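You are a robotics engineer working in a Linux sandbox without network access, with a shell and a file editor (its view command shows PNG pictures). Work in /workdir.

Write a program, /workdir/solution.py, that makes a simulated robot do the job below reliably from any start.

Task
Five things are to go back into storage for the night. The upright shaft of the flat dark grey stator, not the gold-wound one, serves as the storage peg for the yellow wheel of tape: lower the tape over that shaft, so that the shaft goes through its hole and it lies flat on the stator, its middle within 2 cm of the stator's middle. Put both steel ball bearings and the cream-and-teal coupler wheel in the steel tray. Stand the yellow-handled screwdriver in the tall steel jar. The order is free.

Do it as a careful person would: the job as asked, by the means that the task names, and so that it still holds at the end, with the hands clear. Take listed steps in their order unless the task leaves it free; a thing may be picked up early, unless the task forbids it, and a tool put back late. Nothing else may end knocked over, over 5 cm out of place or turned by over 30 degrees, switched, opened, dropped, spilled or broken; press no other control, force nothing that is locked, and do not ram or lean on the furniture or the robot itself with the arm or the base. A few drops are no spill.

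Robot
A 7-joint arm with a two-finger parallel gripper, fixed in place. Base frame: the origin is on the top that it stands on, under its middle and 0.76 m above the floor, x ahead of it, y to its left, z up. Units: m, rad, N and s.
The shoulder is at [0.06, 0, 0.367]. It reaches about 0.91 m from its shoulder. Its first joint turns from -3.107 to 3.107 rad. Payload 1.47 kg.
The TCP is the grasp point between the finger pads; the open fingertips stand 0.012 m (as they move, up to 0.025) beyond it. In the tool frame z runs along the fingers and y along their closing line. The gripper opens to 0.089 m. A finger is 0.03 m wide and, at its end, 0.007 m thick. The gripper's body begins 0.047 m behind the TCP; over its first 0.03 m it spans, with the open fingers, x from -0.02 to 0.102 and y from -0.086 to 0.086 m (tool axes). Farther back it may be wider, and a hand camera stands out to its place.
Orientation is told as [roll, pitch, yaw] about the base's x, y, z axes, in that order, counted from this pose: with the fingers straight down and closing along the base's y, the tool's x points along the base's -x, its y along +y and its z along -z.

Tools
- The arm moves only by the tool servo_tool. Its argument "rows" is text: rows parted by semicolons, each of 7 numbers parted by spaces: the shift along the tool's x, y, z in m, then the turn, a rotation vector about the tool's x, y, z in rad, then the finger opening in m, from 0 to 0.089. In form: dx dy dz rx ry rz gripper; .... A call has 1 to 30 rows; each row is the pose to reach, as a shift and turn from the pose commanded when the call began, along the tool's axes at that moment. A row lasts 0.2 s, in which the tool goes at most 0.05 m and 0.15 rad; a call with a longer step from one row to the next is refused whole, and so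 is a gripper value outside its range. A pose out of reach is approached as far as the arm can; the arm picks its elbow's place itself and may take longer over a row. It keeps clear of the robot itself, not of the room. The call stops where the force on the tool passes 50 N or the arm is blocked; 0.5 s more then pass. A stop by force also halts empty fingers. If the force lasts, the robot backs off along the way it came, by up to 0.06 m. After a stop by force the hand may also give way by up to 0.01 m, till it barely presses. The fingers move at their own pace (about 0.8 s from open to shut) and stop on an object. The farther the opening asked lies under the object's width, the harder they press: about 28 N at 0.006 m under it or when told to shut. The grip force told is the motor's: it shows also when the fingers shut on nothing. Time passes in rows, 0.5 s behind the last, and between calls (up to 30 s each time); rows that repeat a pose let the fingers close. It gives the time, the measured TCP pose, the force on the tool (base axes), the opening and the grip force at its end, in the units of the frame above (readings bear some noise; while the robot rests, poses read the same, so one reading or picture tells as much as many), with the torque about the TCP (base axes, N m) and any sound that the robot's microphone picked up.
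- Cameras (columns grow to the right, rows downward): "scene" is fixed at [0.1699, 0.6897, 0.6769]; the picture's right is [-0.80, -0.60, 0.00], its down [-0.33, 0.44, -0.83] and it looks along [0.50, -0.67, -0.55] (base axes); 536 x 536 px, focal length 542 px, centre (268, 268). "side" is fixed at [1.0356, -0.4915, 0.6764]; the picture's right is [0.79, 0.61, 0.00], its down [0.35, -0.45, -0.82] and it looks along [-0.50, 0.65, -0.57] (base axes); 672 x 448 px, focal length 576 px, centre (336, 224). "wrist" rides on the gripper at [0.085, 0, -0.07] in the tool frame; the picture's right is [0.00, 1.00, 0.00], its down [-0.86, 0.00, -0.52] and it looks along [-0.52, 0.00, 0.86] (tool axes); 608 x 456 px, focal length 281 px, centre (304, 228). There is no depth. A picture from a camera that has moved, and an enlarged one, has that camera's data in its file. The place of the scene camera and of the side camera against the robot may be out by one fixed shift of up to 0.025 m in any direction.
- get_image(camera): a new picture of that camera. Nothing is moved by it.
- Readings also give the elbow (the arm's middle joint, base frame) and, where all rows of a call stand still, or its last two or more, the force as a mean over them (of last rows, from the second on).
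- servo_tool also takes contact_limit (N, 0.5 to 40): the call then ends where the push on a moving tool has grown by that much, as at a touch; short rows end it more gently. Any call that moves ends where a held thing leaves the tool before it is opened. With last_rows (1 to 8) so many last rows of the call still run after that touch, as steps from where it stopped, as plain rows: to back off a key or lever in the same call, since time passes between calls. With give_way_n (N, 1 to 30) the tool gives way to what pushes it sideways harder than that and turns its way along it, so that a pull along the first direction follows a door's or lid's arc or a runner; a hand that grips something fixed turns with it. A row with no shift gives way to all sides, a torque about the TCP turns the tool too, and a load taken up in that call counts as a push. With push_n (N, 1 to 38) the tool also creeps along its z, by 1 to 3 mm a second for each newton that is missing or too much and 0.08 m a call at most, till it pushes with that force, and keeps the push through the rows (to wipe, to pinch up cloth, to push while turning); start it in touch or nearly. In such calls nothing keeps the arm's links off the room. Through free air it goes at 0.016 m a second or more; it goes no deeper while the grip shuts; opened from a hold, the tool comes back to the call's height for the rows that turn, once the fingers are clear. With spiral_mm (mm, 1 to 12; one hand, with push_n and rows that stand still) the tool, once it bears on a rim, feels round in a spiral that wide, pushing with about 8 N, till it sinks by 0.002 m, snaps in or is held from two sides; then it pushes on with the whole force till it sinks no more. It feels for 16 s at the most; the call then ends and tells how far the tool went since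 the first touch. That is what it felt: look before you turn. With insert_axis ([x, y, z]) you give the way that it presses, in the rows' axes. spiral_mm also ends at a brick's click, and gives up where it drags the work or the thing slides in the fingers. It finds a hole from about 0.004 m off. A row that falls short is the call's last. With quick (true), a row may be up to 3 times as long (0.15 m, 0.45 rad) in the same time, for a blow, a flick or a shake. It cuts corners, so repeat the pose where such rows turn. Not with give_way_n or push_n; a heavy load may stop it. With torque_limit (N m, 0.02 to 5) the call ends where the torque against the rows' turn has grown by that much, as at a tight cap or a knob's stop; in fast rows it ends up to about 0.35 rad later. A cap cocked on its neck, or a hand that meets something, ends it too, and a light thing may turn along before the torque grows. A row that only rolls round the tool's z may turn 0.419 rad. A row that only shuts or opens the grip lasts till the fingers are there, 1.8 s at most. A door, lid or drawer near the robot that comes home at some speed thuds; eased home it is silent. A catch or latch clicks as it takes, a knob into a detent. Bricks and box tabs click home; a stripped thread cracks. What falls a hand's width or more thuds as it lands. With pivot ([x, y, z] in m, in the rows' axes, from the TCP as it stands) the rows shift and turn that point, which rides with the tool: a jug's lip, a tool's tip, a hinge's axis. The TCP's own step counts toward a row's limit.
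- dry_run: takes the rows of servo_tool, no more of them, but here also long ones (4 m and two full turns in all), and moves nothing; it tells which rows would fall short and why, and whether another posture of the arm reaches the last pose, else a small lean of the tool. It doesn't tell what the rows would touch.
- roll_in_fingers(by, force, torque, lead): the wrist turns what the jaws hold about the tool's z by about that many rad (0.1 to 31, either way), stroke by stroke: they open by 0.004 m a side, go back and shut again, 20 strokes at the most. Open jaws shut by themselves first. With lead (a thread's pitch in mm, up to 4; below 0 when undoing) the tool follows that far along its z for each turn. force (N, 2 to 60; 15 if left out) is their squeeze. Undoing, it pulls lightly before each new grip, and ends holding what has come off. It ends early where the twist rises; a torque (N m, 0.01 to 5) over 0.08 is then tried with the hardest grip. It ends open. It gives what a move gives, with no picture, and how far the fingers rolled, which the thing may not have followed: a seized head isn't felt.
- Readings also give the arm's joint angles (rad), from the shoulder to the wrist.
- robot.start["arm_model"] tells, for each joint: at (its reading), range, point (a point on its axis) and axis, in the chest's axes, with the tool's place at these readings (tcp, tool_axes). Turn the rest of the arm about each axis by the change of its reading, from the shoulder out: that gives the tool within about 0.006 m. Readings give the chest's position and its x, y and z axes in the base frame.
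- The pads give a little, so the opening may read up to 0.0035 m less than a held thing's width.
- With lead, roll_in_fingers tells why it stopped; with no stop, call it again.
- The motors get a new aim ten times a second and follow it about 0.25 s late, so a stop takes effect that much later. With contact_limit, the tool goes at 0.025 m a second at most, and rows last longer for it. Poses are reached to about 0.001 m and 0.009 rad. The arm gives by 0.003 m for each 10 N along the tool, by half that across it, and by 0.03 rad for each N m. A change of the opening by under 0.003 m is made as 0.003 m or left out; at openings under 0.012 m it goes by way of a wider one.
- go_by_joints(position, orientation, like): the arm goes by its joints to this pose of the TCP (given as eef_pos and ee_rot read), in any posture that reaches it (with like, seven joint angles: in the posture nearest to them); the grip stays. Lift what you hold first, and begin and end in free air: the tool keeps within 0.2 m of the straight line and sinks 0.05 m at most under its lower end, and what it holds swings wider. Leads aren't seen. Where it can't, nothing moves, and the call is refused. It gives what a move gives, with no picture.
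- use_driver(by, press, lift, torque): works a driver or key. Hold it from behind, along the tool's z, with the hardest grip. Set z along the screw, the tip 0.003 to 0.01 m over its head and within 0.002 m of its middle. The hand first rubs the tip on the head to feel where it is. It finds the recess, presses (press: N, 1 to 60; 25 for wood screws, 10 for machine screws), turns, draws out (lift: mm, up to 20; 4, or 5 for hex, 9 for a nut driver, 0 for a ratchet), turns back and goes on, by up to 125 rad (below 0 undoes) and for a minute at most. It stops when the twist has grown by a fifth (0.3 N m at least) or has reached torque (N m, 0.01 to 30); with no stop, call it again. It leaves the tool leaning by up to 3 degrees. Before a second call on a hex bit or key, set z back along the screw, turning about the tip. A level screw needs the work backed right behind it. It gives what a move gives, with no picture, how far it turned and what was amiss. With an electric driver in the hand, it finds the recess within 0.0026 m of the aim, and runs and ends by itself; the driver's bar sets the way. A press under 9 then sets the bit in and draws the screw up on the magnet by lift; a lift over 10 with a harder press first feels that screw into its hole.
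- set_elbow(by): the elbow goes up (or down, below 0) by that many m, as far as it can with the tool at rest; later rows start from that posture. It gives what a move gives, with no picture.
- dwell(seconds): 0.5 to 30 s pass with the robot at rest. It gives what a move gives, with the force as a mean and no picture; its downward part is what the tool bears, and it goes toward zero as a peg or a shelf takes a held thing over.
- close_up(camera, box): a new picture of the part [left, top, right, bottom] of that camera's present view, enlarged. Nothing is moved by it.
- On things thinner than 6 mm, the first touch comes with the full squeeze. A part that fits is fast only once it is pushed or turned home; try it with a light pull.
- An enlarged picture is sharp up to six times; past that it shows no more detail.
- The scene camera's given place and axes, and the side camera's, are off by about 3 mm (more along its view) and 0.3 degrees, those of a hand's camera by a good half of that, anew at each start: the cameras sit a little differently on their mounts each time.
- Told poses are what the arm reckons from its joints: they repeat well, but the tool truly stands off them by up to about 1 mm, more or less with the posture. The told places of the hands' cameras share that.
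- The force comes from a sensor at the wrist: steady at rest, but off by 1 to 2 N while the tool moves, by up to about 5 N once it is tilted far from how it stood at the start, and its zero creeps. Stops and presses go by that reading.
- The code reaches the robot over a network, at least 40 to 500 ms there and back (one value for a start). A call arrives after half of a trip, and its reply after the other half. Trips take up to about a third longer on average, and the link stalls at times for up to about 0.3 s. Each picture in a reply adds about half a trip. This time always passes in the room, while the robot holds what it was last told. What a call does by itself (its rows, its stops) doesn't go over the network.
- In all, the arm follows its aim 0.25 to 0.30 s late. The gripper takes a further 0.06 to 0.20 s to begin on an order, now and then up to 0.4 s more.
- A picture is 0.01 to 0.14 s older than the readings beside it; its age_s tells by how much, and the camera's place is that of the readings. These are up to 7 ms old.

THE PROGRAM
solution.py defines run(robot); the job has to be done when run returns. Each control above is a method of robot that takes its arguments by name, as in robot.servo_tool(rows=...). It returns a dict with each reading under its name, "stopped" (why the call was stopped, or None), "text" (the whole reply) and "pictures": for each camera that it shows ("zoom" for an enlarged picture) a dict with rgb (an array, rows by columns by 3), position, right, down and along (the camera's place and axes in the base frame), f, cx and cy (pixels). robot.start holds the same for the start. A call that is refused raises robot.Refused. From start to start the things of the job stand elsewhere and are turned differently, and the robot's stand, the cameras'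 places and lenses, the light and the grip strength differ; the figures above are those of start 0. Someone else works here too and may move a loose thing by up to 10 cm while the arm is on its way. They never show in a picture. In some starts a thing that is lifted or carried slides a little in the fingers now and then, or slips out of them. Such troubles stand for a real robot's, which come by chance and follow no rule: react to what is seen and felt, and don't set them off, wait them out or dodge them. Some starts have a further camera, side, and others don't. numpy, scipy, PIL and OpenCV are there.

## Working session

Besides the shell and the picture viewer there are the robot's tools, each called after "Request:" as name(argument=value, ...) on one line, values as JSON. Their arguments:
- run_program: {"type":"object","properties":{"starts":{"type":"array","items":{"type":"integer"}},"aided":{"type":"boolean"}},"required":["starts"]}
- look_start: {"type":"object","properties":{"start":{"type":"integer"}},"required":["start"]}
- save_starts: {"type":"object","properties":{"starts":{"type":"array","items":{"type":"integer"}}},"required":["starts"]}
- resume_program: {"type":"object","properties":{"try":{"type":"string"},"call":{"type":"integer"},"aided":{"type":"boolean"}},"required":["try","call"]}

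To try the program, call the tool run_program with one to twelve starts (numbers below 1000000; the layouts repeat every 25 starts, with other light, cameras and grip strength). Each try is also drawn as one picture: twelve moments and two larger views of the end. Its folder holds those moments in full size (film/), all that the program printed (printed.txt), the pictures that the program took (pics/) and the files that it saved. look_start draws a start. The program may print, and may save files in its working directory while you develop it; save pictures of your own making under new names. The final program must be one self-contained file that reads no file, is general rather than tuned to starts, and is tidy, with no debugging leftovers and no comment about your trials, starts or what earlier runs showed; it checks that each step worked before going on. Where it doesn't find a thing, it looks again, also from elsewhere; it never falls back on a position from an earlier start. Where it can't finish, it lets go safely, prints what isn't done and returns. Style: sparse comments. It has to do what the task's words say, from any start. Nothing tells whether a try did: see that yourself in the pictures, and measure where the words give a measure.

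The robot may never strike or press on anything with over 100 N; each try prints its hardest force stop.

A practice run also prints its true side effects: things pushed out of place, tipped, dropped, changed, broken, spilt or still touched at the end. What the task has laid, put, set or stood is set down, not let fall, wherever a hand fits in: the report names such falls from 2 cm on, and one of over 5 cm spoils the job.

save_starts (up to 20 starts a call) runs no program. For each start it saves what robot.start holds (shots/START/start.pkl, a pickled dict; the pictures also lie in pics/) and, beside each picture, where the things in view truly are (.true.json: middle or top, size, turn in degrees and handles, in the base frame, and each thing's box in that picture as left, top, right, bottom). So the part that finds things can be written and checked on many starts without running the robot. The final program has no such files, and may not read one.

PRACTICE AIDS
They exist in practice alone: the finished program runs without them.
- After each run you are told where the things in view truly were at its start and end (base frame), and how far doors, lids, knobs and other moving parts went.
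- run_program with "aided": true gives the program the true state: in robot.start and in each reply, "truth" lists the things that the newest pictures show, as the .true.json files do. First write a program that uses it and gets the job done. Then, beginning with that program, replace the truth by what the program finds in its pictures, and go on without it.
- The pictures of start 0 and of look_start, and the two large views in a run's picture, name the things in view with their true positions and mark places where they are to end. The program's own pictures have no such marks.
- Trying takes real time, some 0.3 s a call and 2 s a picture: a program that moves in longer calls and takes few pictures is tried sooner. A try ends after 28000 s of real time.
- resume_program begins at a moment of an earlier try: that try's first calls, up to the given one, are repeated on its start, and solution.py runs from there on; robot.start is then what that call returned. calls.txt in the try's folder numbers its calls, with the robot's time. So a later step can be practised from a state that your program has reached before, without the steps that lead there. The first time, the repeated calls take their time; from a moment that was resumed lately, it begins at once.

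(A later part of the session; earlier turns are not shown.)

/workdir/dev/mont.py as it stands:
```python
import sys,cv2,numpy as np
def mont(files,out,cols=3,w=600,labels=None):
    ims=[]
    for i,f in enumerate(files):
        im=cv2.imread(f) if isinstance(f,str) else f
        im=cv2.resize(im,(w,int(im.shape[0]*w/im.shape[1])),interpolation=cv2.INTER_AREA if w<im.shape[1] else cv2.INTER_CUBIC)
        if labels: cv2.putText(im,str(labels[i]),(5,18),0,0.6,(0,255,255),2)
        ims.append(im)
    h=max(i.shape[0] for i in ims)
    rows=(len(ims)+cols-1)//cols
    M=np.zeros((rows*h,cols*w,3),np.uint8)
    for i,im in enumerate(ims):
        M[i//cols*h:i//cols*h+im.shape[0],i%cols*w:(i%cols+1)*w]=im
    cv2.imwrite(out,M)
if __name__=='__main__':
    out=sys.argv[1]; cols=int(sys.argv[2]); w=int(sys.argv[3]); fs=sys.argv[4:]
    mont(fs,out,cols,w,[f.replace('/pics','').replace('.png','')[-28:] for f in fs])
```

View /workdir/v/a.png

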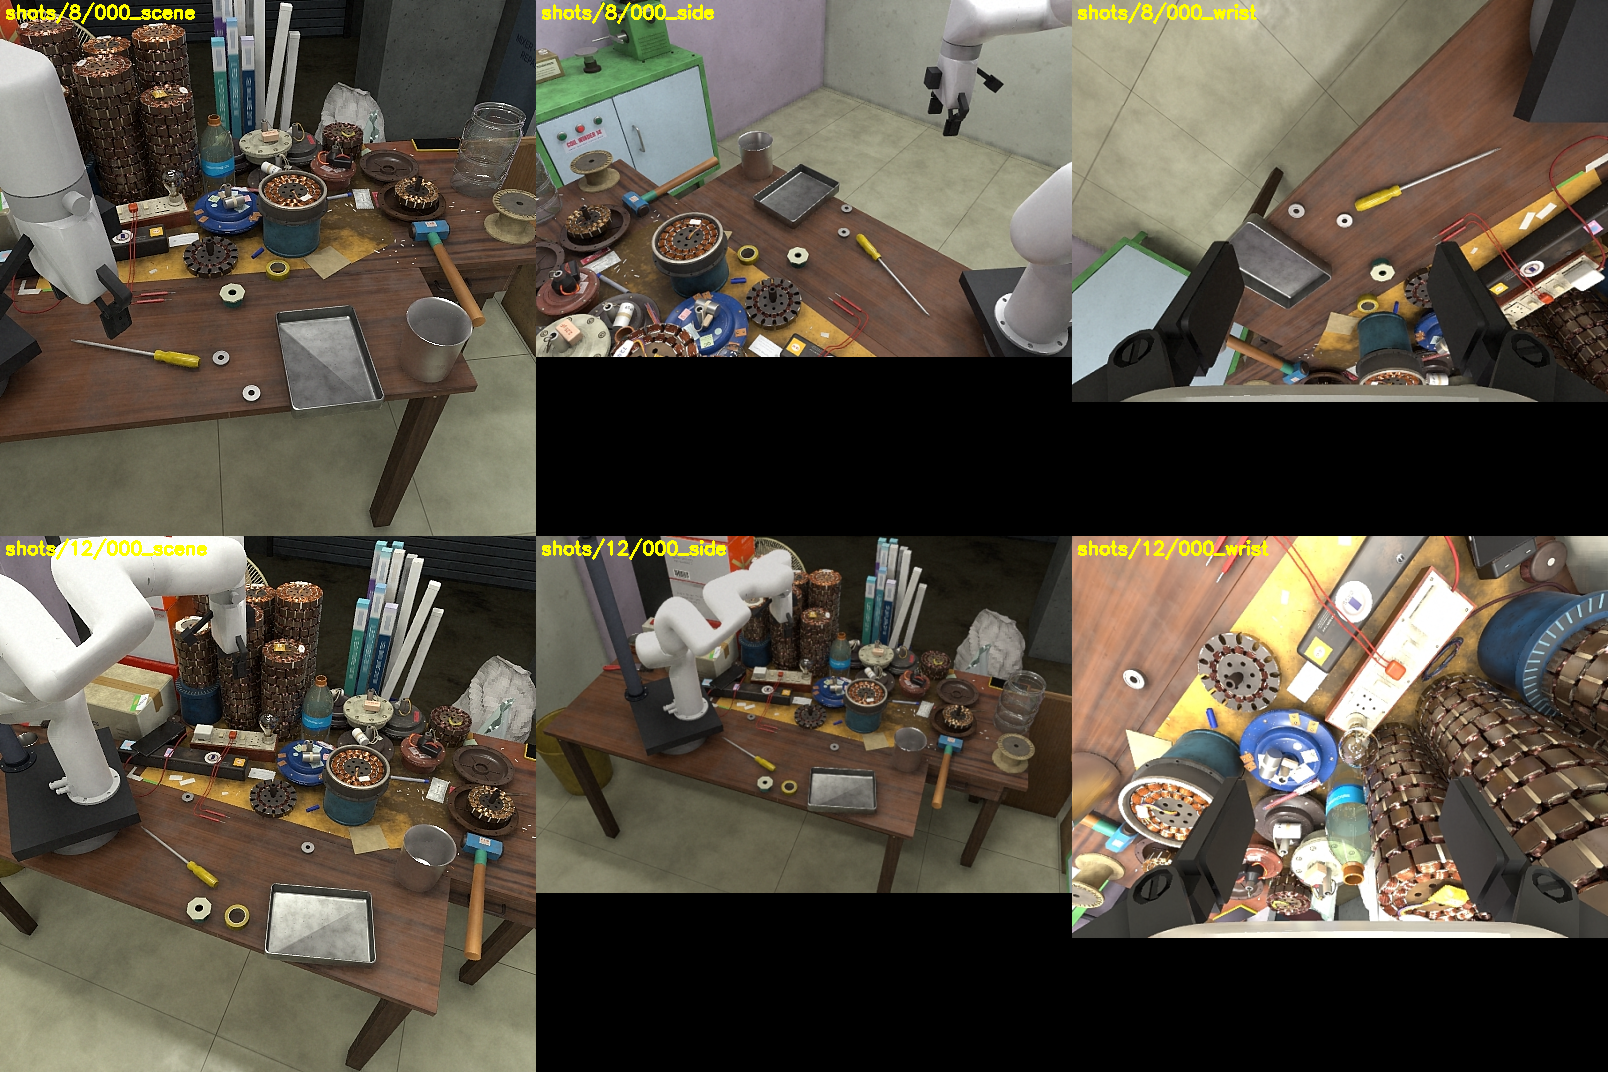

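View /workdir/v/b.png

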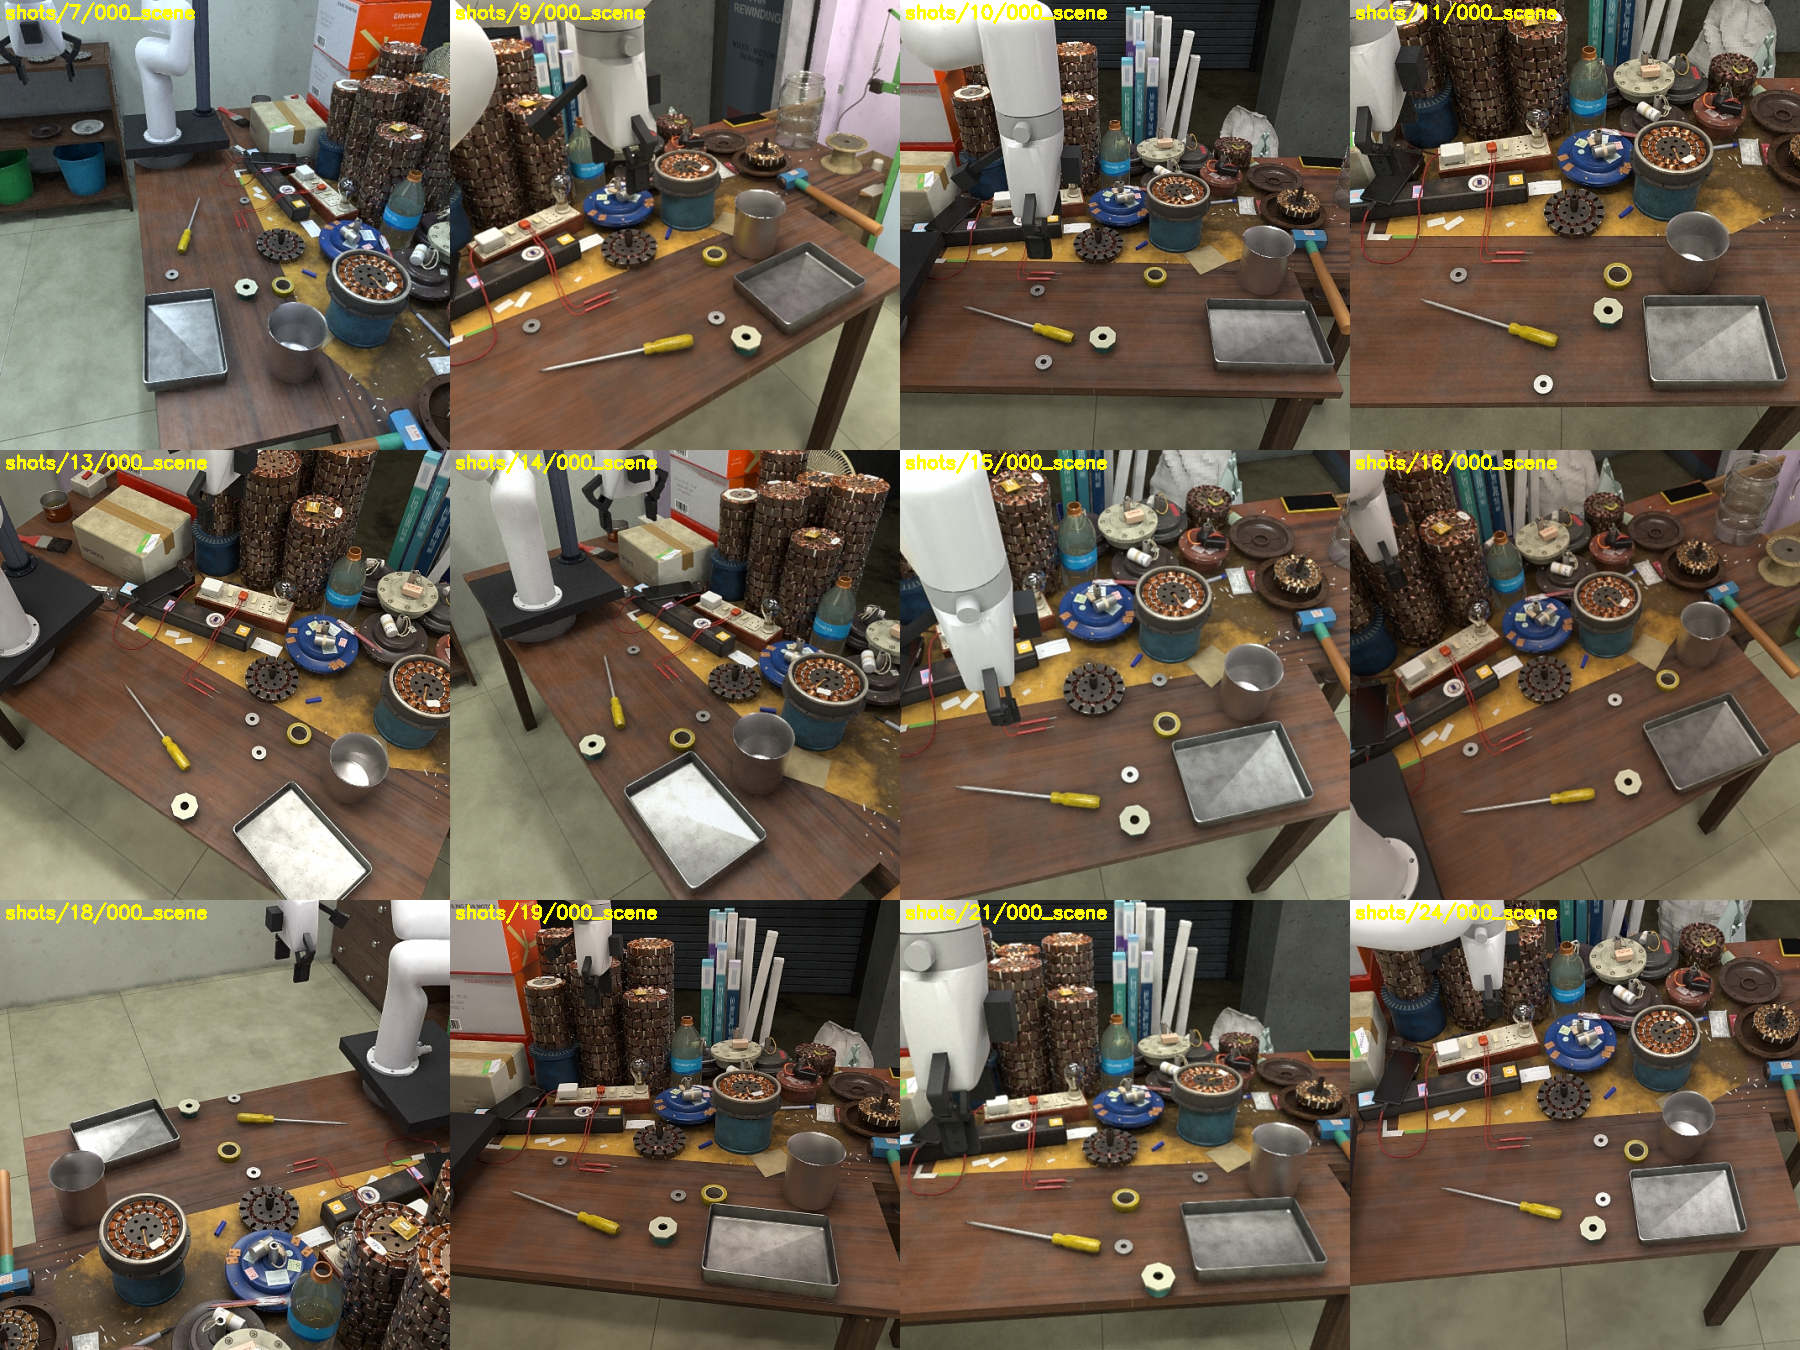

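```bash
cd /workdir; cat > dev/base0.py <<'E'
import time
import numpy as np
from scipy.spatial.transform import Rotation as Rot
R0=np.diag([-1.,1.,-1.])
def toolR(yaw,tilt=0.,az=None):
    az=yaw if az is None else az
    return Rot.from_rotvec(-tilt*np.array([-np.sin(az),np.cos(az),0])).as_matrix()@Rot.from_euler('z',yaw).as_matrix()@R0
class Arm:
    def __init__(s,robot):
        s.r=robot; s.take(robot.start); s.grip=0.089
    def take(s,o):
        s.o=o; s.p=np.array(o['eef_pos']); s.R=Rot.from_euler('xyz',o['ee_rot']).as_matrix()@R0
        return o
    def go(s,p=None,R=None,grip=None,v=0.04,w=0.12,hold=0,**kw):
        p=s.p if p is None else np.array(p,float); R=s.R if R is None else R
        if grip is not None: s.grip=grip
        d=s.R.T@(p-s.p); rv=Rot.from_matrix(s.R.T@R).as_rotvec()
        n=int(max(1,np.ceil(np.linalg.norm(d)/v),np.ceil(np.linalg.norm(rv)/w)))
        n=min(n,30-hold)
        rows=[np.r_[d*(i+1)/n,rv*(i+1)/n,s.grip] for i in range(n)]
        rows+=[rows[-1]]*hold
        t=time.time()
        o=s.take(s.r.servo_tool(rows='; '.join(' '.join('%.5f'%x for x in r) for r in rows),**kw))
        print('go',np.round(p,4),'->',o['eef_pos'],o['ee_rot'],'F',o['wrist_force'],'T',o['ft_torque'],'gap',o['finger_gap'],o['gripper_force'],'t',o['time_s'],o['stopped'],list(o.get('pictures',{})),'real %.1f'%(time.time()-t))
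        return o
E
cat dev/base0.py > solution.py; cat >> solution.py <<'E'
def run(robot):
    a=Arm(robot)
    T={}
    for t in robot.start['truth']: T.setdefault(t['name'],t)
    print([m for m in dir(robot) if not m.startswith('_')])
    o=a.go([0.45,0.05,0.38],toolR(0))
    print(o['text']); print(o.keys())
    o=robot.get_image(camera='wrist'); print(o['text']); print(o.keys())
    o=robot.dry_run(rows='-0.4 0 0.2 0 0 0 0.089'); print(o['text']); print(o.keys())
    for n in ['insulating tape roll','mixer coupler','ball bearing','half-stripped stator']:
        c=np.array(T[n]['centre'])
        a.go([c[0],c[1],0.2],toolR(0.2))
        a.go([c[0],c[1],0.12],toolR(0.2))
        robot.get_image(camera='wrist')
        o=robot.close_up(camera='wrist',box=[304-100,200-75,304+100,200+75]) if 'stator' not in n else robot.close_up(camera='wrist',box=[304-140,200-105,304+140,200+105])
        print({k:(v if k!='rgb' else v.shape) for k,v in o['pictures']['zoom'].items()})
        a.go([c[0],c[1],0.2],toolR(0.2))
    a.go([0.5,0.0,0.2],toolR(0.))
    for g in (0.089,0.06,0.03,0.0):
        a.go([0.52,-0.03,0.04],toolR(0.),grip=g,hold=4)
        o=a.go([0.52,-0.03,0.0],toolR(0.),v=0.003,contact_limit=3)
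        print(o['text'])
    a.go([0.52,-0.03,0.06],toolR(0.),grip=0.089)
    pc=robot.start['pictures']['side']
    def box(pc,p,r):
        d=np.array(p)-pc['position']; z=d@pc['along']; u=pc['cx']+pc['f']*d@pc['right']/z; v=pc['cy']+pc['f']*d@pc['down']/z; k=pc['f']*r/z
        return [int(u-k),int(v-k),int(u+k),int(v+k)]
    a.go([0.52,-0.03,0.06],toolR(np.pi/2),grip=0.089)
    robot.close_up(camera='side',box=box(pc,[0.52,-0.03,0.16],0.17))
    a.go([0.52,-0.03,0.06],toolR(-0.9),grip=0.089)
    robot.close_up(camera='side',box=box(pc,[0.52,-0.03,0.16],0.17))
    robot.close_up(camera='side',box=box(pc,T['steel mixer jar']['centre'],0.09))
    robot.close_up(camera='side',box=box(pc,[0.66,0.11,0.01],0.09))
    robot.close_up(camera='side',box=box(pc,T['half-stripped stator']['centre'],0.09))
E
```

```text
(no output)
```

Request:
run_program(starts=[0], aided=true)

```text
start 0: the program ran to its end; ended at 52 s after 40 calls; force stops 0; side effects: none; picture: runs/003_start0/film.png
truly, at the start (base frame, m): insulating tape roll middle [0.717, 0.129, 0.009], turned -71.0 degrees; half-stripped stator middle [0.54, 0.284, 0.013], turned 8.0 degrees; ball bearing middle [0.569, 0.166, 0.005], turned -114.0 degrees; steel parts tray middle [0.77, -0.01, 0.018], turned 90.0 degrees; ball bearing middle [0.405, 0.128, 0.005], turned -16.0 degrees; mixer coupler middle [0.61, 0.09, 0.013], turned -118.0 degrees; yellow screwdriver middle [0.383, 0.036, 0.008], turned 70.0 degrees; steel mixer jar middle [0.903, 0.18, 0.061], turned 6.0 degrees; blue pipe stand middle [0.735, 0.338, 0.048], turned 0.0 degrees
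truly, at the end (base frame, m): insulating tape roll middle [0.717, 0.129, 0.009], turned -71.0 degrees; half-stripped stator middle [0.54, 0.284, 0.013], turned 8.0 degrees; ball bearing middle [0.569, 0.166, 0.005], turned -114.0 degrees; steel parts tray middle [0.77, -0.01, 0.018], turned 90.0 degrees; ball bearing middle [0.405, 0.128, 0.005], turned -16.0 degrees; mixer coupler middle [0.61, 0.09, 0.013], turned -118.0 degrees; yellow screwdriver middle [0.387, 0.042, 0.008], turned 54.0 degrees; steel mixer jar middle [0.903, 0.18, 0.061], turned 6.0 degrees; blue pipe stand middle [0.735, 0.338, 0.048], turned 0.0 degrees; test probe middle [0.416, 0.168, 0.003], turned 90.0 degrees; test probe middle [0.423, 0.188, 0.003], turned 90.0 degrees; stator shaft middle [0.54, 0.284, 0.046], slid to 0.0 (shut 0.0, open 0.01); sleeving offcut middle [0.44, 0.272, 0.001], turned 92.0 degrees; wire clipping middle [0.404, 0.293, 0.001], turned 132.0 degrees; marker cap middle [0.648, 0.291, 0.006], turned -45.0 degrees; test lead middle [0.36, 0.288, 0.028]
truly, parts that move: stator shaft slides from 0 (shut) to 10 (open) mm: 0 at the start, 0 to 0 on the way, 0 at the end; blue motor shaft turns from 0 (shut) to 360 (open) degrees: -0 at the start, -0 to -0 on the way, -0 at the end
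 0.52 -0.03  0.04] -> [0.52, -0.0301, 0.0398] [0.0, 0.002, -0.002] F [0.0, 0.0, -0.3] T [0.0, 0.01, -0.01] gap 0.0301 0.0 t 34.5 None [] real 2.8
go [ 0.52 -0.03  0.  ] -> [0.5205, -0.0304, 0.0256] [0.0, 0.002, -0.002] F [-0.4, 0.3, 0.9] T [-0.01, 0.0, 0.01] gap 0.0301 0.6 t 36.7 stopped in row 7: the force on the tool changed by as much as was asked; the commanded pose now lies on the row's line, as far along as the tool got [] real 3.9
time_s: 36.7
eef_pos: [0.5205, -0.0304, 0.0256]
ee_rot: [0.0, 0.002, -0.002]
wrist_force: [-0.4, 0.3, 0.9]
ft_torque: [-0.01, 0.0, 0.01]
finger_gap: 0.0301
gripper_force: 0.6
joint angles: [-2.342, -0.883, 2.339, 2.135, 1.148, 0.656, 2.306]
elbow: [0.2609, 0.1531, 0.525]
joints allow a turn about the tool's z of: [0.698, -5.934]
chest position: [0.0, 0.0002, 0.367]
chest axes: [[1.0, 0.0, 0.0], [0.0, 1.0, 0.0], [0.0, 0.0, 1.0]]
stopped in row 7: the force on the tool changed by as much as was asked; the commanded pose now lies on the row's line, as far along as the tool got
go [ 0.52 -0.03  0.04] -> [0.5201, -0.0295, 0.0399] [0.0, 0.002, 0.007] F [-0.2, -0.1, 0.0] T [0.01, -0.02, -0.01] gap 0.0 22.0 t 38.4 None [] real 2.6
go [ 0.52 -0.03  0.  ] -> [0.5197, -0.0302, 0.0248] [0.0, 0.0, 0.007] F [-0.2, 0.4, 0.3] T [-0.06, -0.06, 0.0] gap 0.0 22.6 t 40.5 stopped in row 7: the force on the tool changed by as much as was asked; the commanded pose now lies on the row's line, as far along as the tool got [] real 4.1
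time_s: 40.5
eef_pos: [0.5197, -0.0302, 0.0248]
ee_rot: [0.0, 0.0, 0.007]
wrist_force: [-0.2, 0.4, 0.3]
ft_torque: [-0.06, -0.06, 0.0]
finger_gap: 0.0
gripper_force: 22.6
joint angles: [-2.334, -0.888, 2.332, 2.136, 1.161, 0.66, 2.29]
elbow: [0.2612, 0.1549, 0.524]
joints allow a turn about the tool's z of: [0.698, -5.934]
chest position: [0.0, 0.0002, 0.367]
chest axes: [[1.0, 0.0, 0.0], [0.0, 1.0, 0.0], [0.0, 0.0, 1.0]]
stopped in row 7: the force on the tool changed by as much as was asked; the commanded pose now lies on the row's line, as far along as the tool got
go [ 0.52 -0.03  0.06] -> [0.5197, -0.0298, 0.0598] [0.0, -0.004, -0.005] F [-0.2, 0.4, 0.1] T [-0.05, -0.02, 0.0] gap 0.0889 0.0 t 41.9 None [] real 3.1
go [ 0.52 -0.03  0.06] -> [0.5201, -0.0297, 0.0606] [0.0, 0.0, 1.572] F [-0.2, 0.1, -0.1] T [-0.02, -0.01, 0.0] gap 0.0889 0.0 t 45.4 None [] real 6.0
go [ 0.52 -0.03  0.06] -> [0.5182, -0.0295, 0.0605] [0.017, 0.002, -0.867] F [0.2, 0.4, 0.2] T [-0.05, 0.03, 0.0] gap 0.0889 0.0 t 51.3 None [] real 7.6
```

```bash
cd /workdir; ls runs runs/003_start0 runs/003_start0/*/; head -c 7000 runs/003_start0/printed.txt; grep '^go' runs/003_start0/printed.txt | tail -14 | cut -c1-170; head -c 600 runs/003_start0/calls.txt
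```

```text
runs:
003_start0

runs/003_start0:
calls.txt
film
film.png
pics
printed.txt
solution.py

runs/003_start0/film/:
00_0s.png
01_6s.png
02_12s.png
03_18s.png
04_23s.png
05_29s.png
06_29s.png
07_35s.png
08_40s.png
09_46s.png
10_51s.png
11_52s.png

runs/003_start0/pics/:
000_scene.json
000_scene.png
000_side.json
000_side.png
000_wrist.json
000_wrist.png
002_wrist.json
002_wrist.png
007_wrist.json
007_wrist.png
008_zoom.json
008_zoom.png
012_wrist.json
012_wrist.png
013_zoom.json
013_zoom.png
018_wrist.json
018_wrist.png
019_zoom.json
019_zoom.png
024_wrist.json
024_wrist.png
025_zoom.json
025_zoom.png
042_zoom.json
042_zoom.png
046_zoom.json
046_zoom.png
047_zoom.json
047_zoom.png
048_zoom.json
048_zoom.png
049_zoom.json
049_zoom.png
['Refused', 'start']
go [0.45 0.05 0.38] -> [0.4501, 0.0503, 0.3798] [0.0, 0.0, 0.0] F [0.0, 0.2, 0.0] T [-0.03, 0.0, 0.0] gap 0.0889 0.0 t 2.1 None [] real 3.4
time_s: 2.1
eef_pos: [0.4501, 0.0503, 0.3798]
ee_rot: [0.0, 0.0, 0.0]
wrist_force: [0.0, 0.2, 0.0]
ft_torque: [-0.03, 0.0, 0.0]
finger_gap: 0.0889
gripper_force: 0.0
joint angles: [-0.686, -0.387, 0.7, 2.175, 0.257, 1.279, 3.044]
elbow: [0.0251, 0.0729, 0.6539]
joints allow a turn about the tool's z of: [0.698, -6.283]
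chest position: [0.0, 0.0002, 0.367]
chest axes: [[1.0, 0.0001, 0.0], [-0.0001, 1.0, 0.0], [0.0, 0.0, 1.0]]
dict_keys(['stopped', 'text', 'time_s', 'eef_pos', 'ee_rot', 'wrist_force', 'ft_torque', 'finger_gap', 'gripper_force', 'joint angles', 'elbow', "joints allow a turn about the tool's z of", 'chest position', 'chest axes', 'truth', 'pictures'])
taken
dict_keys(['stopped', 'text', 'taken', 'truth', 'pictures'])
would fall short: row 1 (row 1: joint 7 at its end (1 is at the shoulder); short by 0.083 m and 0.0 rad; no clear posture reaches the last pose from here; it does with the tool turned by [0.0, -0.524, 0.0] rad about the base axes)
dict_keys(['stopped', 'text', 'would fall short', 'truth', 'pictures'])
go [0.717 0.129 0.2  ] -> [0.7171, 0.1283, 0.2003] [-0.002, 0.005, 0.201] F [0.1, -0.2, 0.3] T [0.03, 0.0, -0.01] gap 0.0889 0.1 t 4.9 None [] real 4.5
go [0.717 0.129 0.12 ] -> [0.7177, 0.1294, 0.1198] [0.002, -0.004, 0.201] F [-0.1, -0.3, 0.1] T [0.03, -0.01, -0.01] gap 0.0889 0.1 t 6.2 None [] real 2.4
{'position': array([0.635 , 0.1118, 0.1902]), 'right': array([-0.1987,  0.9801,  0.0028]), 'down': array([0.8367, 0.1681, 0.5212]), 'along': array([ 0.5103,  0.1059, -0.8535]), 'f': 854.9, 'cx': 304.0, 'cy': 313.1, 'age_s': 0.043, 'rgb': (456, 608, 3)}
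go [0.717 0.129 0.2  ] -> [0.7164, 0.1303, 0.2005] [0.004, -0.006, 0.201] F [0.6, -0.3, 0.1] T [0.04, 0.08, -0.01] gap 0.0889 0.1 t 7.8 None [] real 2.6
go [0.61 0.09 0.2 ] -> [0.6093, 0.0895, 0.2] [0.0, 0.004, 0.2] F [-0.1, -0.2, -0.1] T [0.04, -0.01, 0.0] gap 0.0889 0.0 t 9.2 None [] real 2.2
go [0.61 0.09 0.12] -> [0.6108, 0.0893, 0.1204] [-0.005, -0.002, 0.199] F [-0.2, -0.2, 0.2] T [0.03, -0.03, 0.0] gap 0.0889 0.0 t 10.5 None [] real 2.0
{'position': array([0.528 , 0.0722, 0.1905]), 'right': array([-0.1969,  0.9804, -0.0054]), 'down': array([0.8368, 0.171 , 0.5201]), 'along': array([ 0.5108,  0.0979, -0.8541]), 'f': 854.9, 'cx': 304.0, 'cy': 313.1, 'age_s': 0.05, 'rgb': (456, 608, 3)}
go [0.61 0.09 0.2 ] -> [0.6096, 0.0908, 0.1999] [0.0, 0.001, 0.198] F [0.0, 0.5, -0.2] T [-0.06, 0.0, -0.01] gap 0.0889 0.0 t 12.2 None [] real 1.8
go [0.569 0.166 0.2  ] -> [0.5692, 0.1654, 0.2003] [-0.002, 0.001, 0.198] F [0.1, 0.3, 0.0] T [-0.02, 0.02, 0.0] gap 0.0889 0.2 t 13.5 None [] real 2.4
go [0.569 0.166 0.12 ] -> [0.5686, 0.1661, 0.1193] [0.003, 0.0, 0.201] F [0.3, 0.1, 0.3] T [-0.01, 0.05, -0.01] gap 0.0889 0.0 t 14.9 None [] real 2.0
{'position': array([0.4867, 0.1484, 0.1898]), 'right': array([-0.1978,  0.9802,  0.0031]), 'down': array([0.8385, 0.1675, 0.5185]), 'along': array([ 0.5077,  0.1052, -0.8551]), 'f': 854.9, 'cx': 304.0, 'cy': 313.1, 'age_s': 0.032, 'rgb': (456, 608, 3)}
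go [0.569 0.166 0.2  ] -> [0.5701, 0.1661, 0.2004] [0.004, -0.004, 0.201] F [-0.4, 0.0, 0.0] T [0.01, -0.05, 0.0] gap 0.0889 0.1 t 16.5 None [] real 2.1
go [0.54  0.284 0.2  ] -> [0.5397, 0.2844, 0.2] [-0.007, 0.002, 0.201] F [0.2, 0.0, -0.3] T [0.0, 0.02, 0.0] gap 0.0889 0.1 t 18.0 None [] real 2.5
go [0.54  0.284 0.12 ] -> [0.5397, 0.2837, 0.1194] [0.003, 0.004, 0.195] F [0.0, -0.1, 0.4] T [0.0, 0.0, 0.0] gap 0.0889 0.1 t 19.2 None [] real 2.8
{'position': array([0.4577, 0.2666, 0.1903]), 'right': array([-0.1931,  0.9812,  0.0047]), 'down': array([0.8417, 0.1632, 0.5148]), 'along': array([ 0.5044,  0.1034, -0.8573]), 'f': 610.6, 'cx': 304.0, 'cy': 288.8, 'age_s': 0.054, 'rgb': (456, 608, 3)}
go [0.54  0.284 0.2  ] -> [0.5392, 0.2842, 0.1995] [-0.002, -0.003, 0.204] F [-0.3, 0.3, 0.0] T [-0.03, -0.04, 0.0] gap 0.0889 0.0 t 20.9 None [] real 2.6
go [0.5 0.  0.2] -> [0.5, -0.0007, 0.2003] [0.005, 0.002, 0.002] F [-0.1, 0.0, -0.4] T [0.0, -0.01, -0.01] gap 0.0889 0.1 t 23.3 None [] real 4.0
go [ 0.52 -0.03  0.04] -> [0.5204, -0.0297, 0.0399] [-0.002, -0.002, -0.003] F [-0.3, 0.4, -0.3] T [-0.07, -0.04, 0.0] gap 0.0889 0.1 t 25.8 None [] real 4.5
go [ 0.52 -0.03  0.  ] -> [0.5197, -0.03, 0.0128] [-0.002, -0.002, -0.003] F [-0.5, 0.4, 1.1] T [0.04, -0.02, 0.02] gap 0.0889 0.2 t 28.7 stopped in row 12: the force on the tool changed by as much as was asked; the commanded pose now lies on the row's line, as far along as the tool got [] real 4.0
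time_s: 28.7
eef_pos: [0.5197, -0.03, 0.0128]
ee_rot: [-0.002, -0.002, -0.003]
wrist_force: [-0.5, 0.4, 1.1]
ft_torque: [0.04, -0.02, 0.02]
finger_gap: 0.0889
gripper_force: 0.2
joint angles: [-2.382, -0.892, 2.393, 2.126, 1.159, 0.614, 2.297]
elbow: [0.268, 0.148, 0.5209]
joints allow a turn about the tool's z of: [0.698, -5.934]
chest position: [0.0, 0.0002, 0.367]
chest axes: [[1.0, 0.0, 0.0], [0.0, 1.0, 0.0], [0.0, 0.0, 1.0]]
stopped in row 12: the force on the tool changed by as much as was asked; the commanded pose now lies on the row's line, as far along as the tool got
go [ 0.52 -0.03  0.04] -> [0.5202, -0.0303, 0.0401] [-0.001, 0.0, 0.005] F [0.1, 0.1, 0.2] T [-0.02, 0.02, 0.0] gap 0.0598 0.1 t 30.4 None [] real 2.8
go [ 0.52 -0.03  0.  ] -> [0.5201, -0.03, 0.0217] [0.0, 0.002, -0.002] F [-0.4, 0.2, 0.8] T [0.01, 0.0, 0.01] gap 0.0598 0.3 t 32.9 stopped in row 8: the force on the tool changed by as much as was asked; the commanded pose now lies on the row's line, as far along as the tool got [] real 4.2
time_s: 32.9
eef_pos: [0.5201, -0.03, 0.0217]
ee_rot: [0.0, 0.002, -0.002]
wrist_force: [-0.4, 0.2, 0.8]
ft_torque: [0.01, 0.0, 0.01]
finger_gap: 0.0598
gripper_force: 0.3
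joint angles: [-2.356, -0.885, 2.358, 2.133, 1.148, 0.642, 2.306]
elbow: [0.2629, 0.1511, 0.524]
joints allow a turn about the tool's z of: [0.698, -5.934]
chest position: [0.0, 0.0002, 0.367]
chest axes: [[1.0, 0.0, 0.0], [0.0, 1.0, 0.0], [0.0, 0.0, 1.0]]
stopped in row 8: the force on the tool changed by as much as was asked; the commanded pose now lies on the row's line, as far along as the tool got
go [ 0.52 -0.03  0.04] -> [0.52, -0.0301, 0.0398] [0.0, 0.002, -0.002] F [0.0, 0.0, -0.3] T [0.0, 0.01, -0.01] gap 0.0301 0.0 t 34.5 None [] real 2.8
go [ 0.52 -0.03  0.  ] -> [0.5205, -0.0304, 0.0256] [0.0, 0.002, -0.002] F [-0.4, 0.3, 0.9] T [-0.01, 0.0, 0.01] gap 0.0301 0.6 t 36.7 stopped in row 7: the force on the tool changed by as much as was asked; the commanded pose now lies on the row's line, as far along as the tool got [] real 3.9
time_s: 36.7
eef_pos: [0.5205, -0.0304, 0.0256]
ee_rot: [0.0, 0.002, -0.002]
wrist_force: [-0.4, 0.3, 0.9]
ft_torque: [-0.01, 0.0, 0.01]
finger_gap: 0.0301
gripper_force: 0.6
joint angles: [-2.342, -0.883, 2.339, 2.135, 1.148, 0.656, 2.306]
elbow: [0.2609, 0.1531, 0.525]
joints allow a turn about the tool's z of: [0.go [0.54  0.284 0.12 ] -> [0.5397, 0.2837, 0.1194] [0.003, 0.004, 0.195] F [0.0, -0.1, 0.4] T [0.0, 0.0, 0.0] gap 0.0889 0.1 t 19.2 None [] real 2.8
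go [0.54  0.284 0.2  ] -> [0.5392, 0.2842, 0.1995] [-0.002, -0.003, 0.204] F [-0.3, 0.3, 0.0] T [-0.03, -0.04, 0.0] gap 0.0889 0.0 t 20.9 None [] real 2.6
go [0.5 0.  0.2] -> [0.5, -0.0007, 0.2003] [0.005, 0.002, 0.002] F [-0.1, 0.0, -0.4] T [0.0, -0.01, -0.01] gap 0.0889 0.1 t 23.3 None [] real 4.0
go [ 0.52 -0.03  0.04] -> [0.5204, -0.0297, 0.0399] [-0.002, -0.002, -0.003] F [-0.3, 0.4, -0.3] T [-0.07, -0.04, 0.0] gap 0.0889 0.1 t 25.8 None [] real 4.5
go [ 0.52 -0.03  0.  ] -> [0.5197, -0.03, 0.0128] [-0.002, -0.002, -0.003] F [-0.5, 0.4, 1.1] T [0.04, -0.02, 0.02] gap 0.0889 0.2 t 28.7 stopped in row 12: the force on 
go [ 0.52 -0.03  0.04] -> [0.5202, -0.0303, 0.0401] [-0.001, 0.0, 0.005] F [0.1, 0.1, 0.2] T [-0.02, 0.02, 0.0] gap 0.0598 0.1 t 30.4 None [] real 2.8
go [ 0.52 -0.03  0.  ] -> [0.5201, -0.03, 0.0217] [0.0, 0.002, -0.002] F [-0.4, 0.2, 0.8] T [0.01, 0.0, 0.01] gap 0.0598 0.3 t 32.9 stopped in row 8: the force on the too
go [ 0.52 -0.03  0.04] -> [0.52, -0.0301, 0.0398] [0.0, 0.002, -0.002] F [0.0, 0.0, -0.3] T [0.0, 0.01, -0.01] gap 0.0301 0.0 t 34.5 None [] real 2.8
go [ 0.52 -0.03  0.  ] -> [0.5205, -0.0304, 0.0256] [0.0, 0.002, -0.002] F [-0.4, 0.3, 0.9] T [-0.01, 0.0, 0.01] gap 0.0301 0.6 t 36.7 stopped in row 7: the force on the 
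go [ 0.52 -0.03  0.04] -> [0.5201, -0.0295, 0.0399] [0.0, 0.002, 0.007] F [-0.2, -0.1, 0.0] T [0.01, -0.02, -0.01] gap 0.0 22.0 t 38.4 None [] real 2.6
go [ 0.52 -0.03  0.  ] -> [0.5197, -0.0302, 0.0248] [0.0, 0.0, 0.007] F [-0.2, 0.4, 0.3] T [-0.06, -0.06, 0.0] gap 0.0 22.6 t 40.5 stopped in row 7: the force on the tool
go [ 0.52 -0.03  0.06] -> [0.5197, -0.0298, 0.0598] [0.0, -0.004, -0.005] F [-0.2, 0.4, 0.1] T [-0.05, -0.02, 0.0] gap 0.0889 0.0 t 41.9 None [] real 3.1
go [ 0.52 -0.03  0.06] -> [0.5201, -0.0297, 0.0606] [0.0, 0.0, 1.572] F [-0.2, 0.1, -0.1] T [-0.02, -0.01, 0.0] gap 0.0889 0.0 t 45.4 None [] real 6.0
go [ 0.52 -0.03  0.06] -> [0.5182, -0.0295, 0.0605] [0.017, 0.002, -0.867] F [0.2, 0.4, 0.2] T [-0.05, 0.03, 0.0] gap 0.0889 0.0 t 51.3 None [] real 7.6
1 2.1 s servo_tool
2 2.2 s get_image
3 2.4 s dry_run
4 4.9 s servo_tool
5 6.2 s servo_tool
6 6.3 s get_image
7 6.4 s close_up
8 7.8 s servo_tool
9 9.2 s servo_tool
10 10.5 s servo_tool
11 10.7 s get_image
12 11.0 s close_up
13 12.2 s servo_tool
14 13.5 s servo_tool
15 14.9 s servo_tool
16 15.0 s get_image
17 15.2 s close_up
18 16.5 s servo_tool
19 18.0 s servo_tool
20 19.2 s servo_tool
21 19.4 s get_image
22 19.5 s close_up
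23 20.9 s servo_tool
24 23.3 s servo_tool
25 25.8 s servo_tool
26 28.7 s servo_tool
27 30.4 s servo_tool
28 32.9 s servo_tool
29 34.5 s servo_tool
30 36.7 s servo_tool
31 3
```

View /workdir/runs/003_start0/film.png

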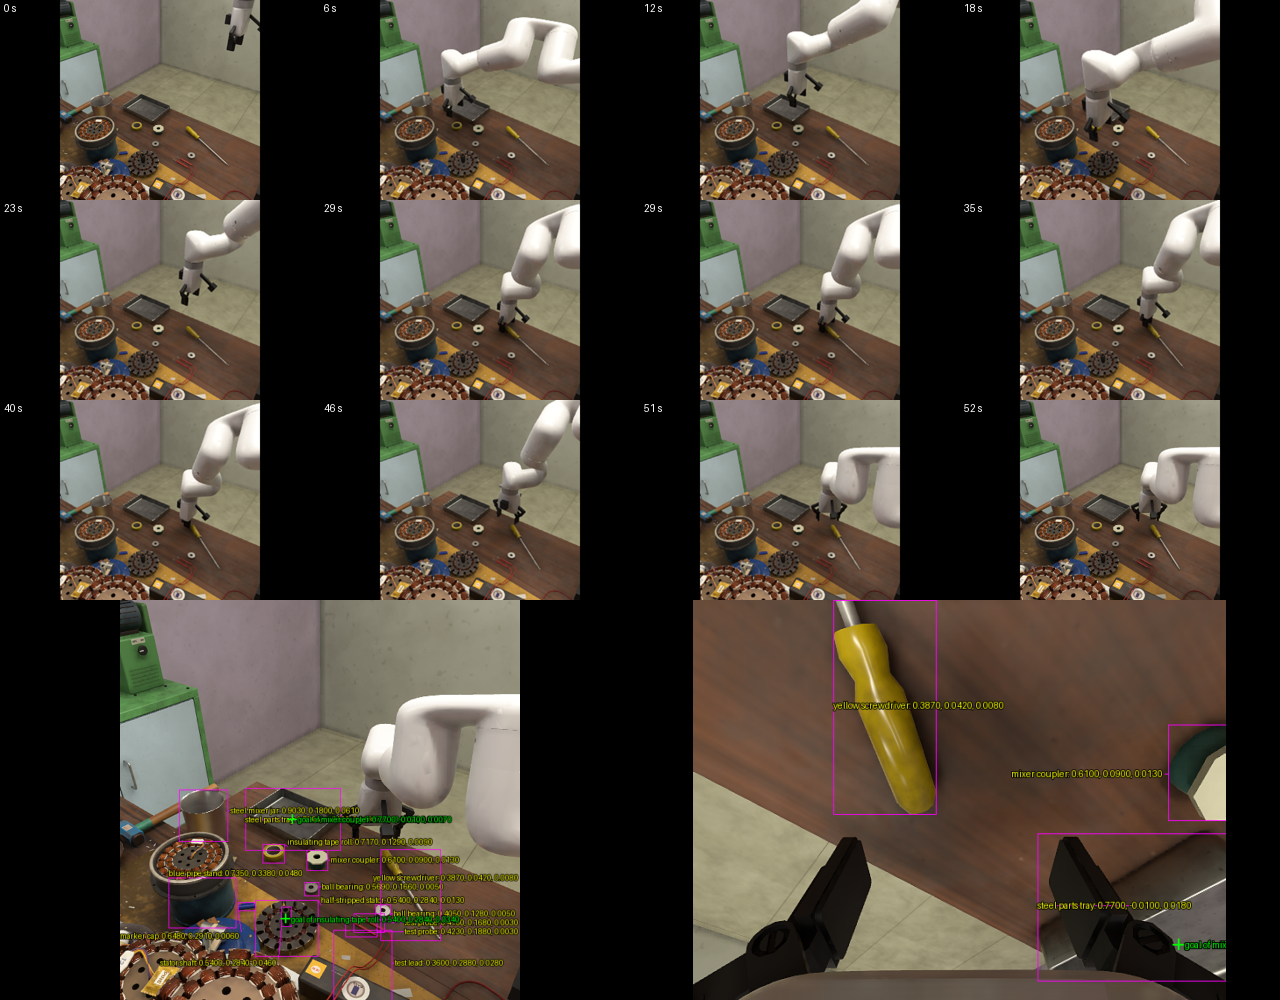

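```bash
cd /workdir; R=runs/003_start0/pics; python3 dev/mont.py v/a.png 3 560 $R/{008,013,019,025,007}_*.png $R/002_wrist.png;  python3 dev/mont.py v/b.png 3 560 $R/{042,046,047,048,049}_zoom.png
```

```text
(no output)
```

View /workdir/v/a.png

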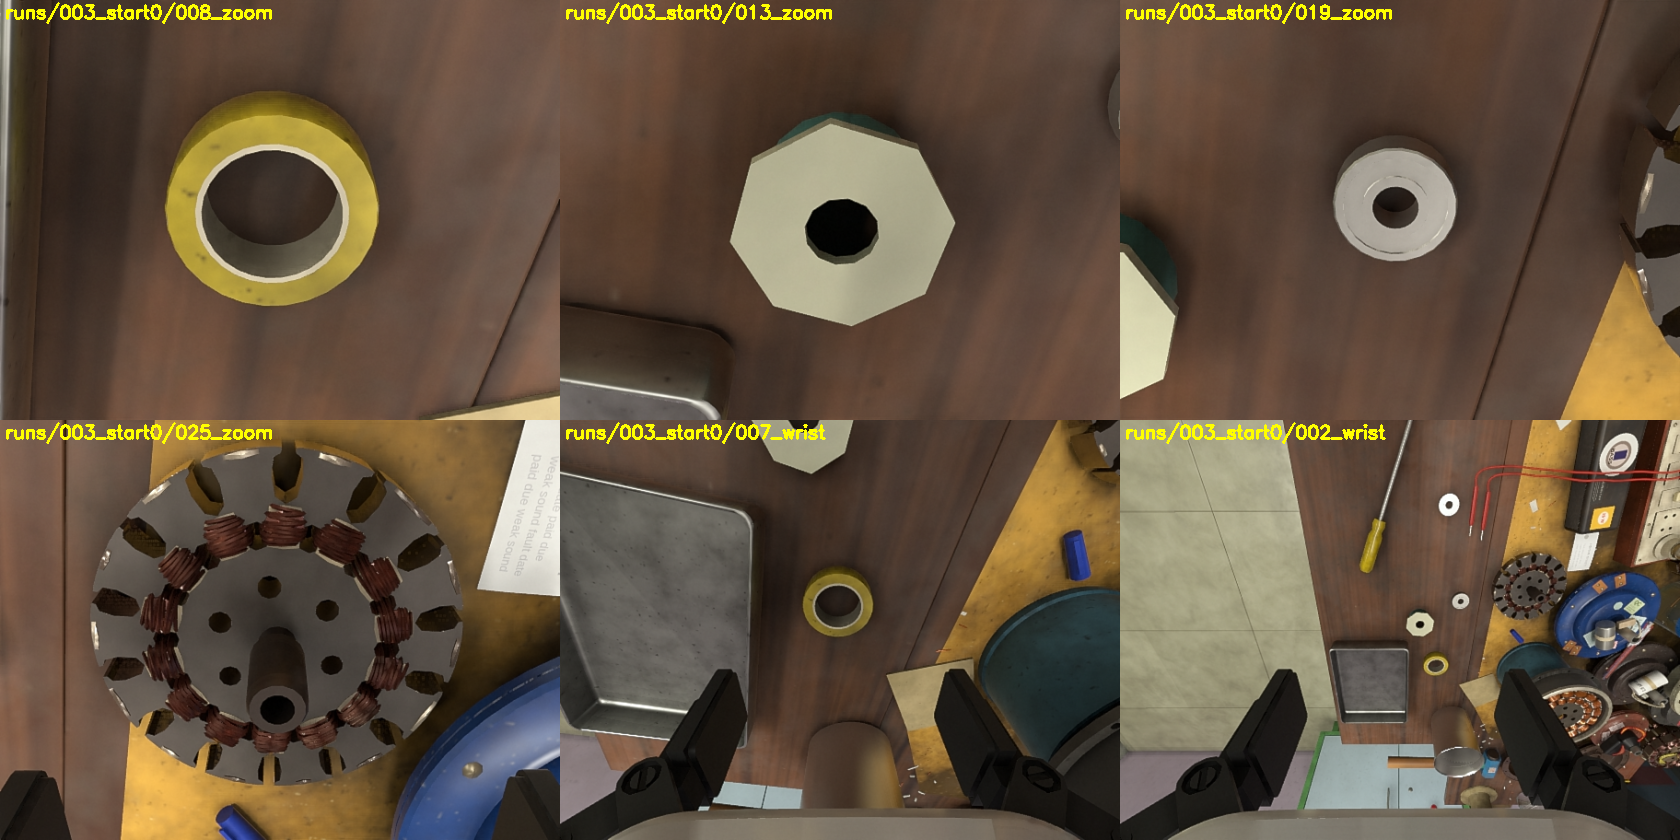

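View /workdir/v/b.png

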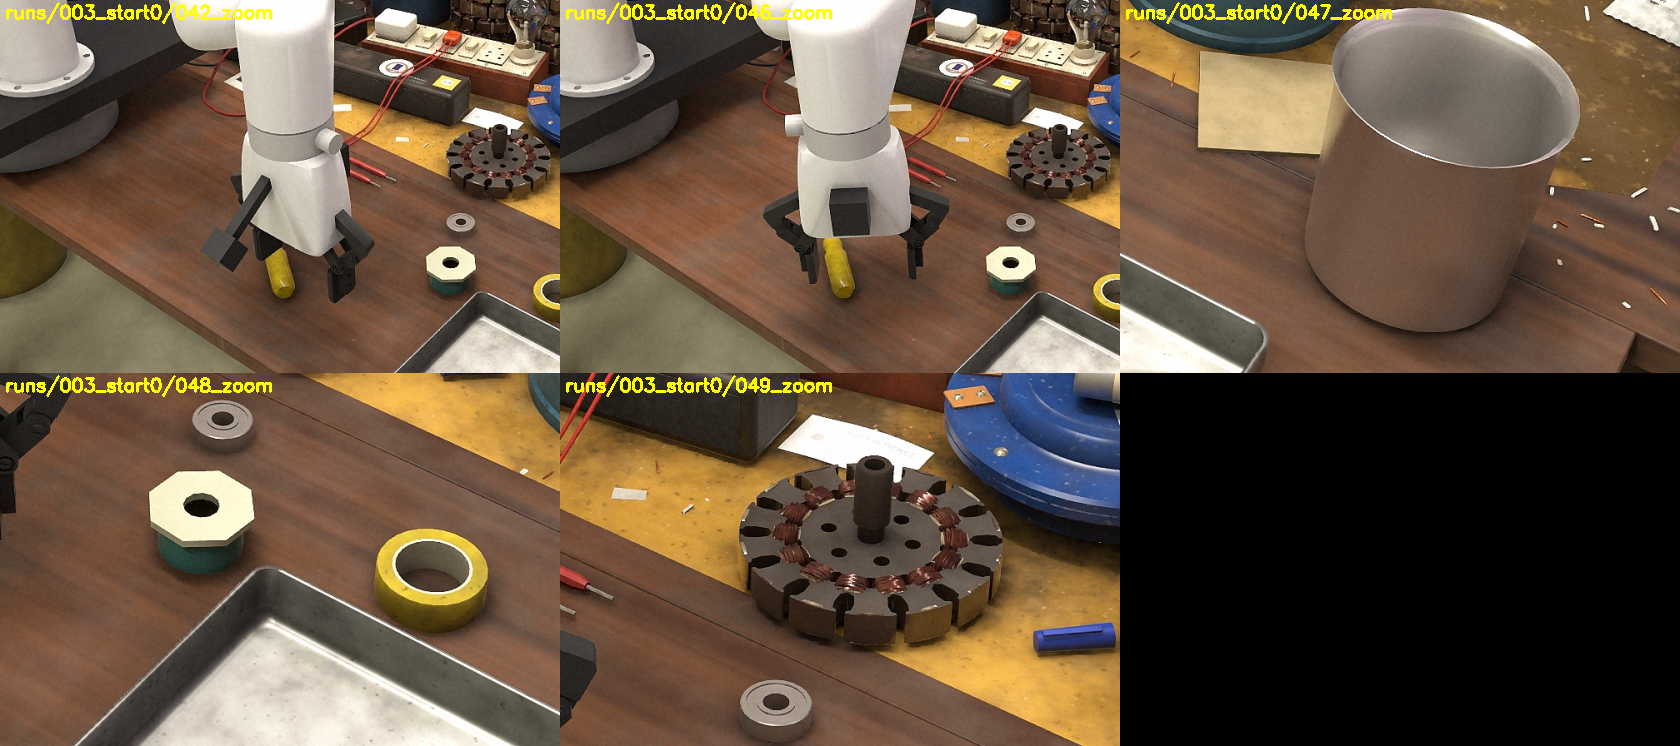

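```bash
cd /workdir; cat > dev/util.py <<'E'
import json,cv2,numpy as np,sys,pickle,glob,os
sys.path.insert(0,'/workdir/dev')
from mont import mont
def load(f):
    f=f[:-4] if f.endswith('.png') else f
    p=json.load(open(f+'.json'))
    for k in ('position','right','down','along'): p[k]=np.array(p[k])
    p['rgb']=cv2.imread(f+'.png')[...,::-1].copy()
    return p
def proj(p,X):
    d=np.asarray(X,float)-p['position']; z=d@p['along']
    return np.stack([p['cx']+p['f']*(d@p['right'])/z,p['cy']+p['f']*(d@p['down'])/z],-1)
def ray(p,u,v):
    return p['along']+p['right']*(u-p['cx'])/p['f']+p['down']*(v-p['cy'])/p['f']
def hit(p,u,v,z):
    r=ray(p,u,v); return p['position']+r*(z-p['position'][2])/r[2]
def rect(p,c,z,half,res):
    g=np.arange(-half,half+res/2,res); X,Y=np.meshgrid(c[0]+g,c[1]-g)
    uv=proj(p,np.dstack([X,Y,np.full_like(X,z)])).astype(np.float32)-0.5
    return cv2.remap(p['rgb'],uv[...,0],uv[...,1],cv2.INTER_LINEAR)
def grid(im,res,step=0.01):
    im=im[...,::-1].copy(); n=im.shape[0]//2
    for r in np.arange(step,n*res,step): cv2.circle(im,(n,n),int(round(r/res)),(0,255,0),1)
    cv2.drawMarker(im,(n,n),(0,0,255),cv2.MARKER_CROSS,12)
    return im
E
cat > dev/m1.py <<'E'
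from util import *
R='runs/003_start0/pics/'
ims=[]
for f,c,z,h in [('008_zoom',(0.717,0.129),0.018,0.035),('013_zoom',(0.61,0.09),0.026,0.035),('019_zoom',(0.569,0.166),0.010,0.035),('025_zoom',(0.54,0.284),0.022,0.07),('025_zoom',(0.54,0.284),0.025,0.07),('025_zoom',(0.54,0.284),0.067,0.035)]:
    ims.append(grid(rect(load(R+f),c,z,h,h/270),h/270))
mont(ims,'v/a.png',3,541)
E
python3 dev/m1.py
```

```text
(no output)
```

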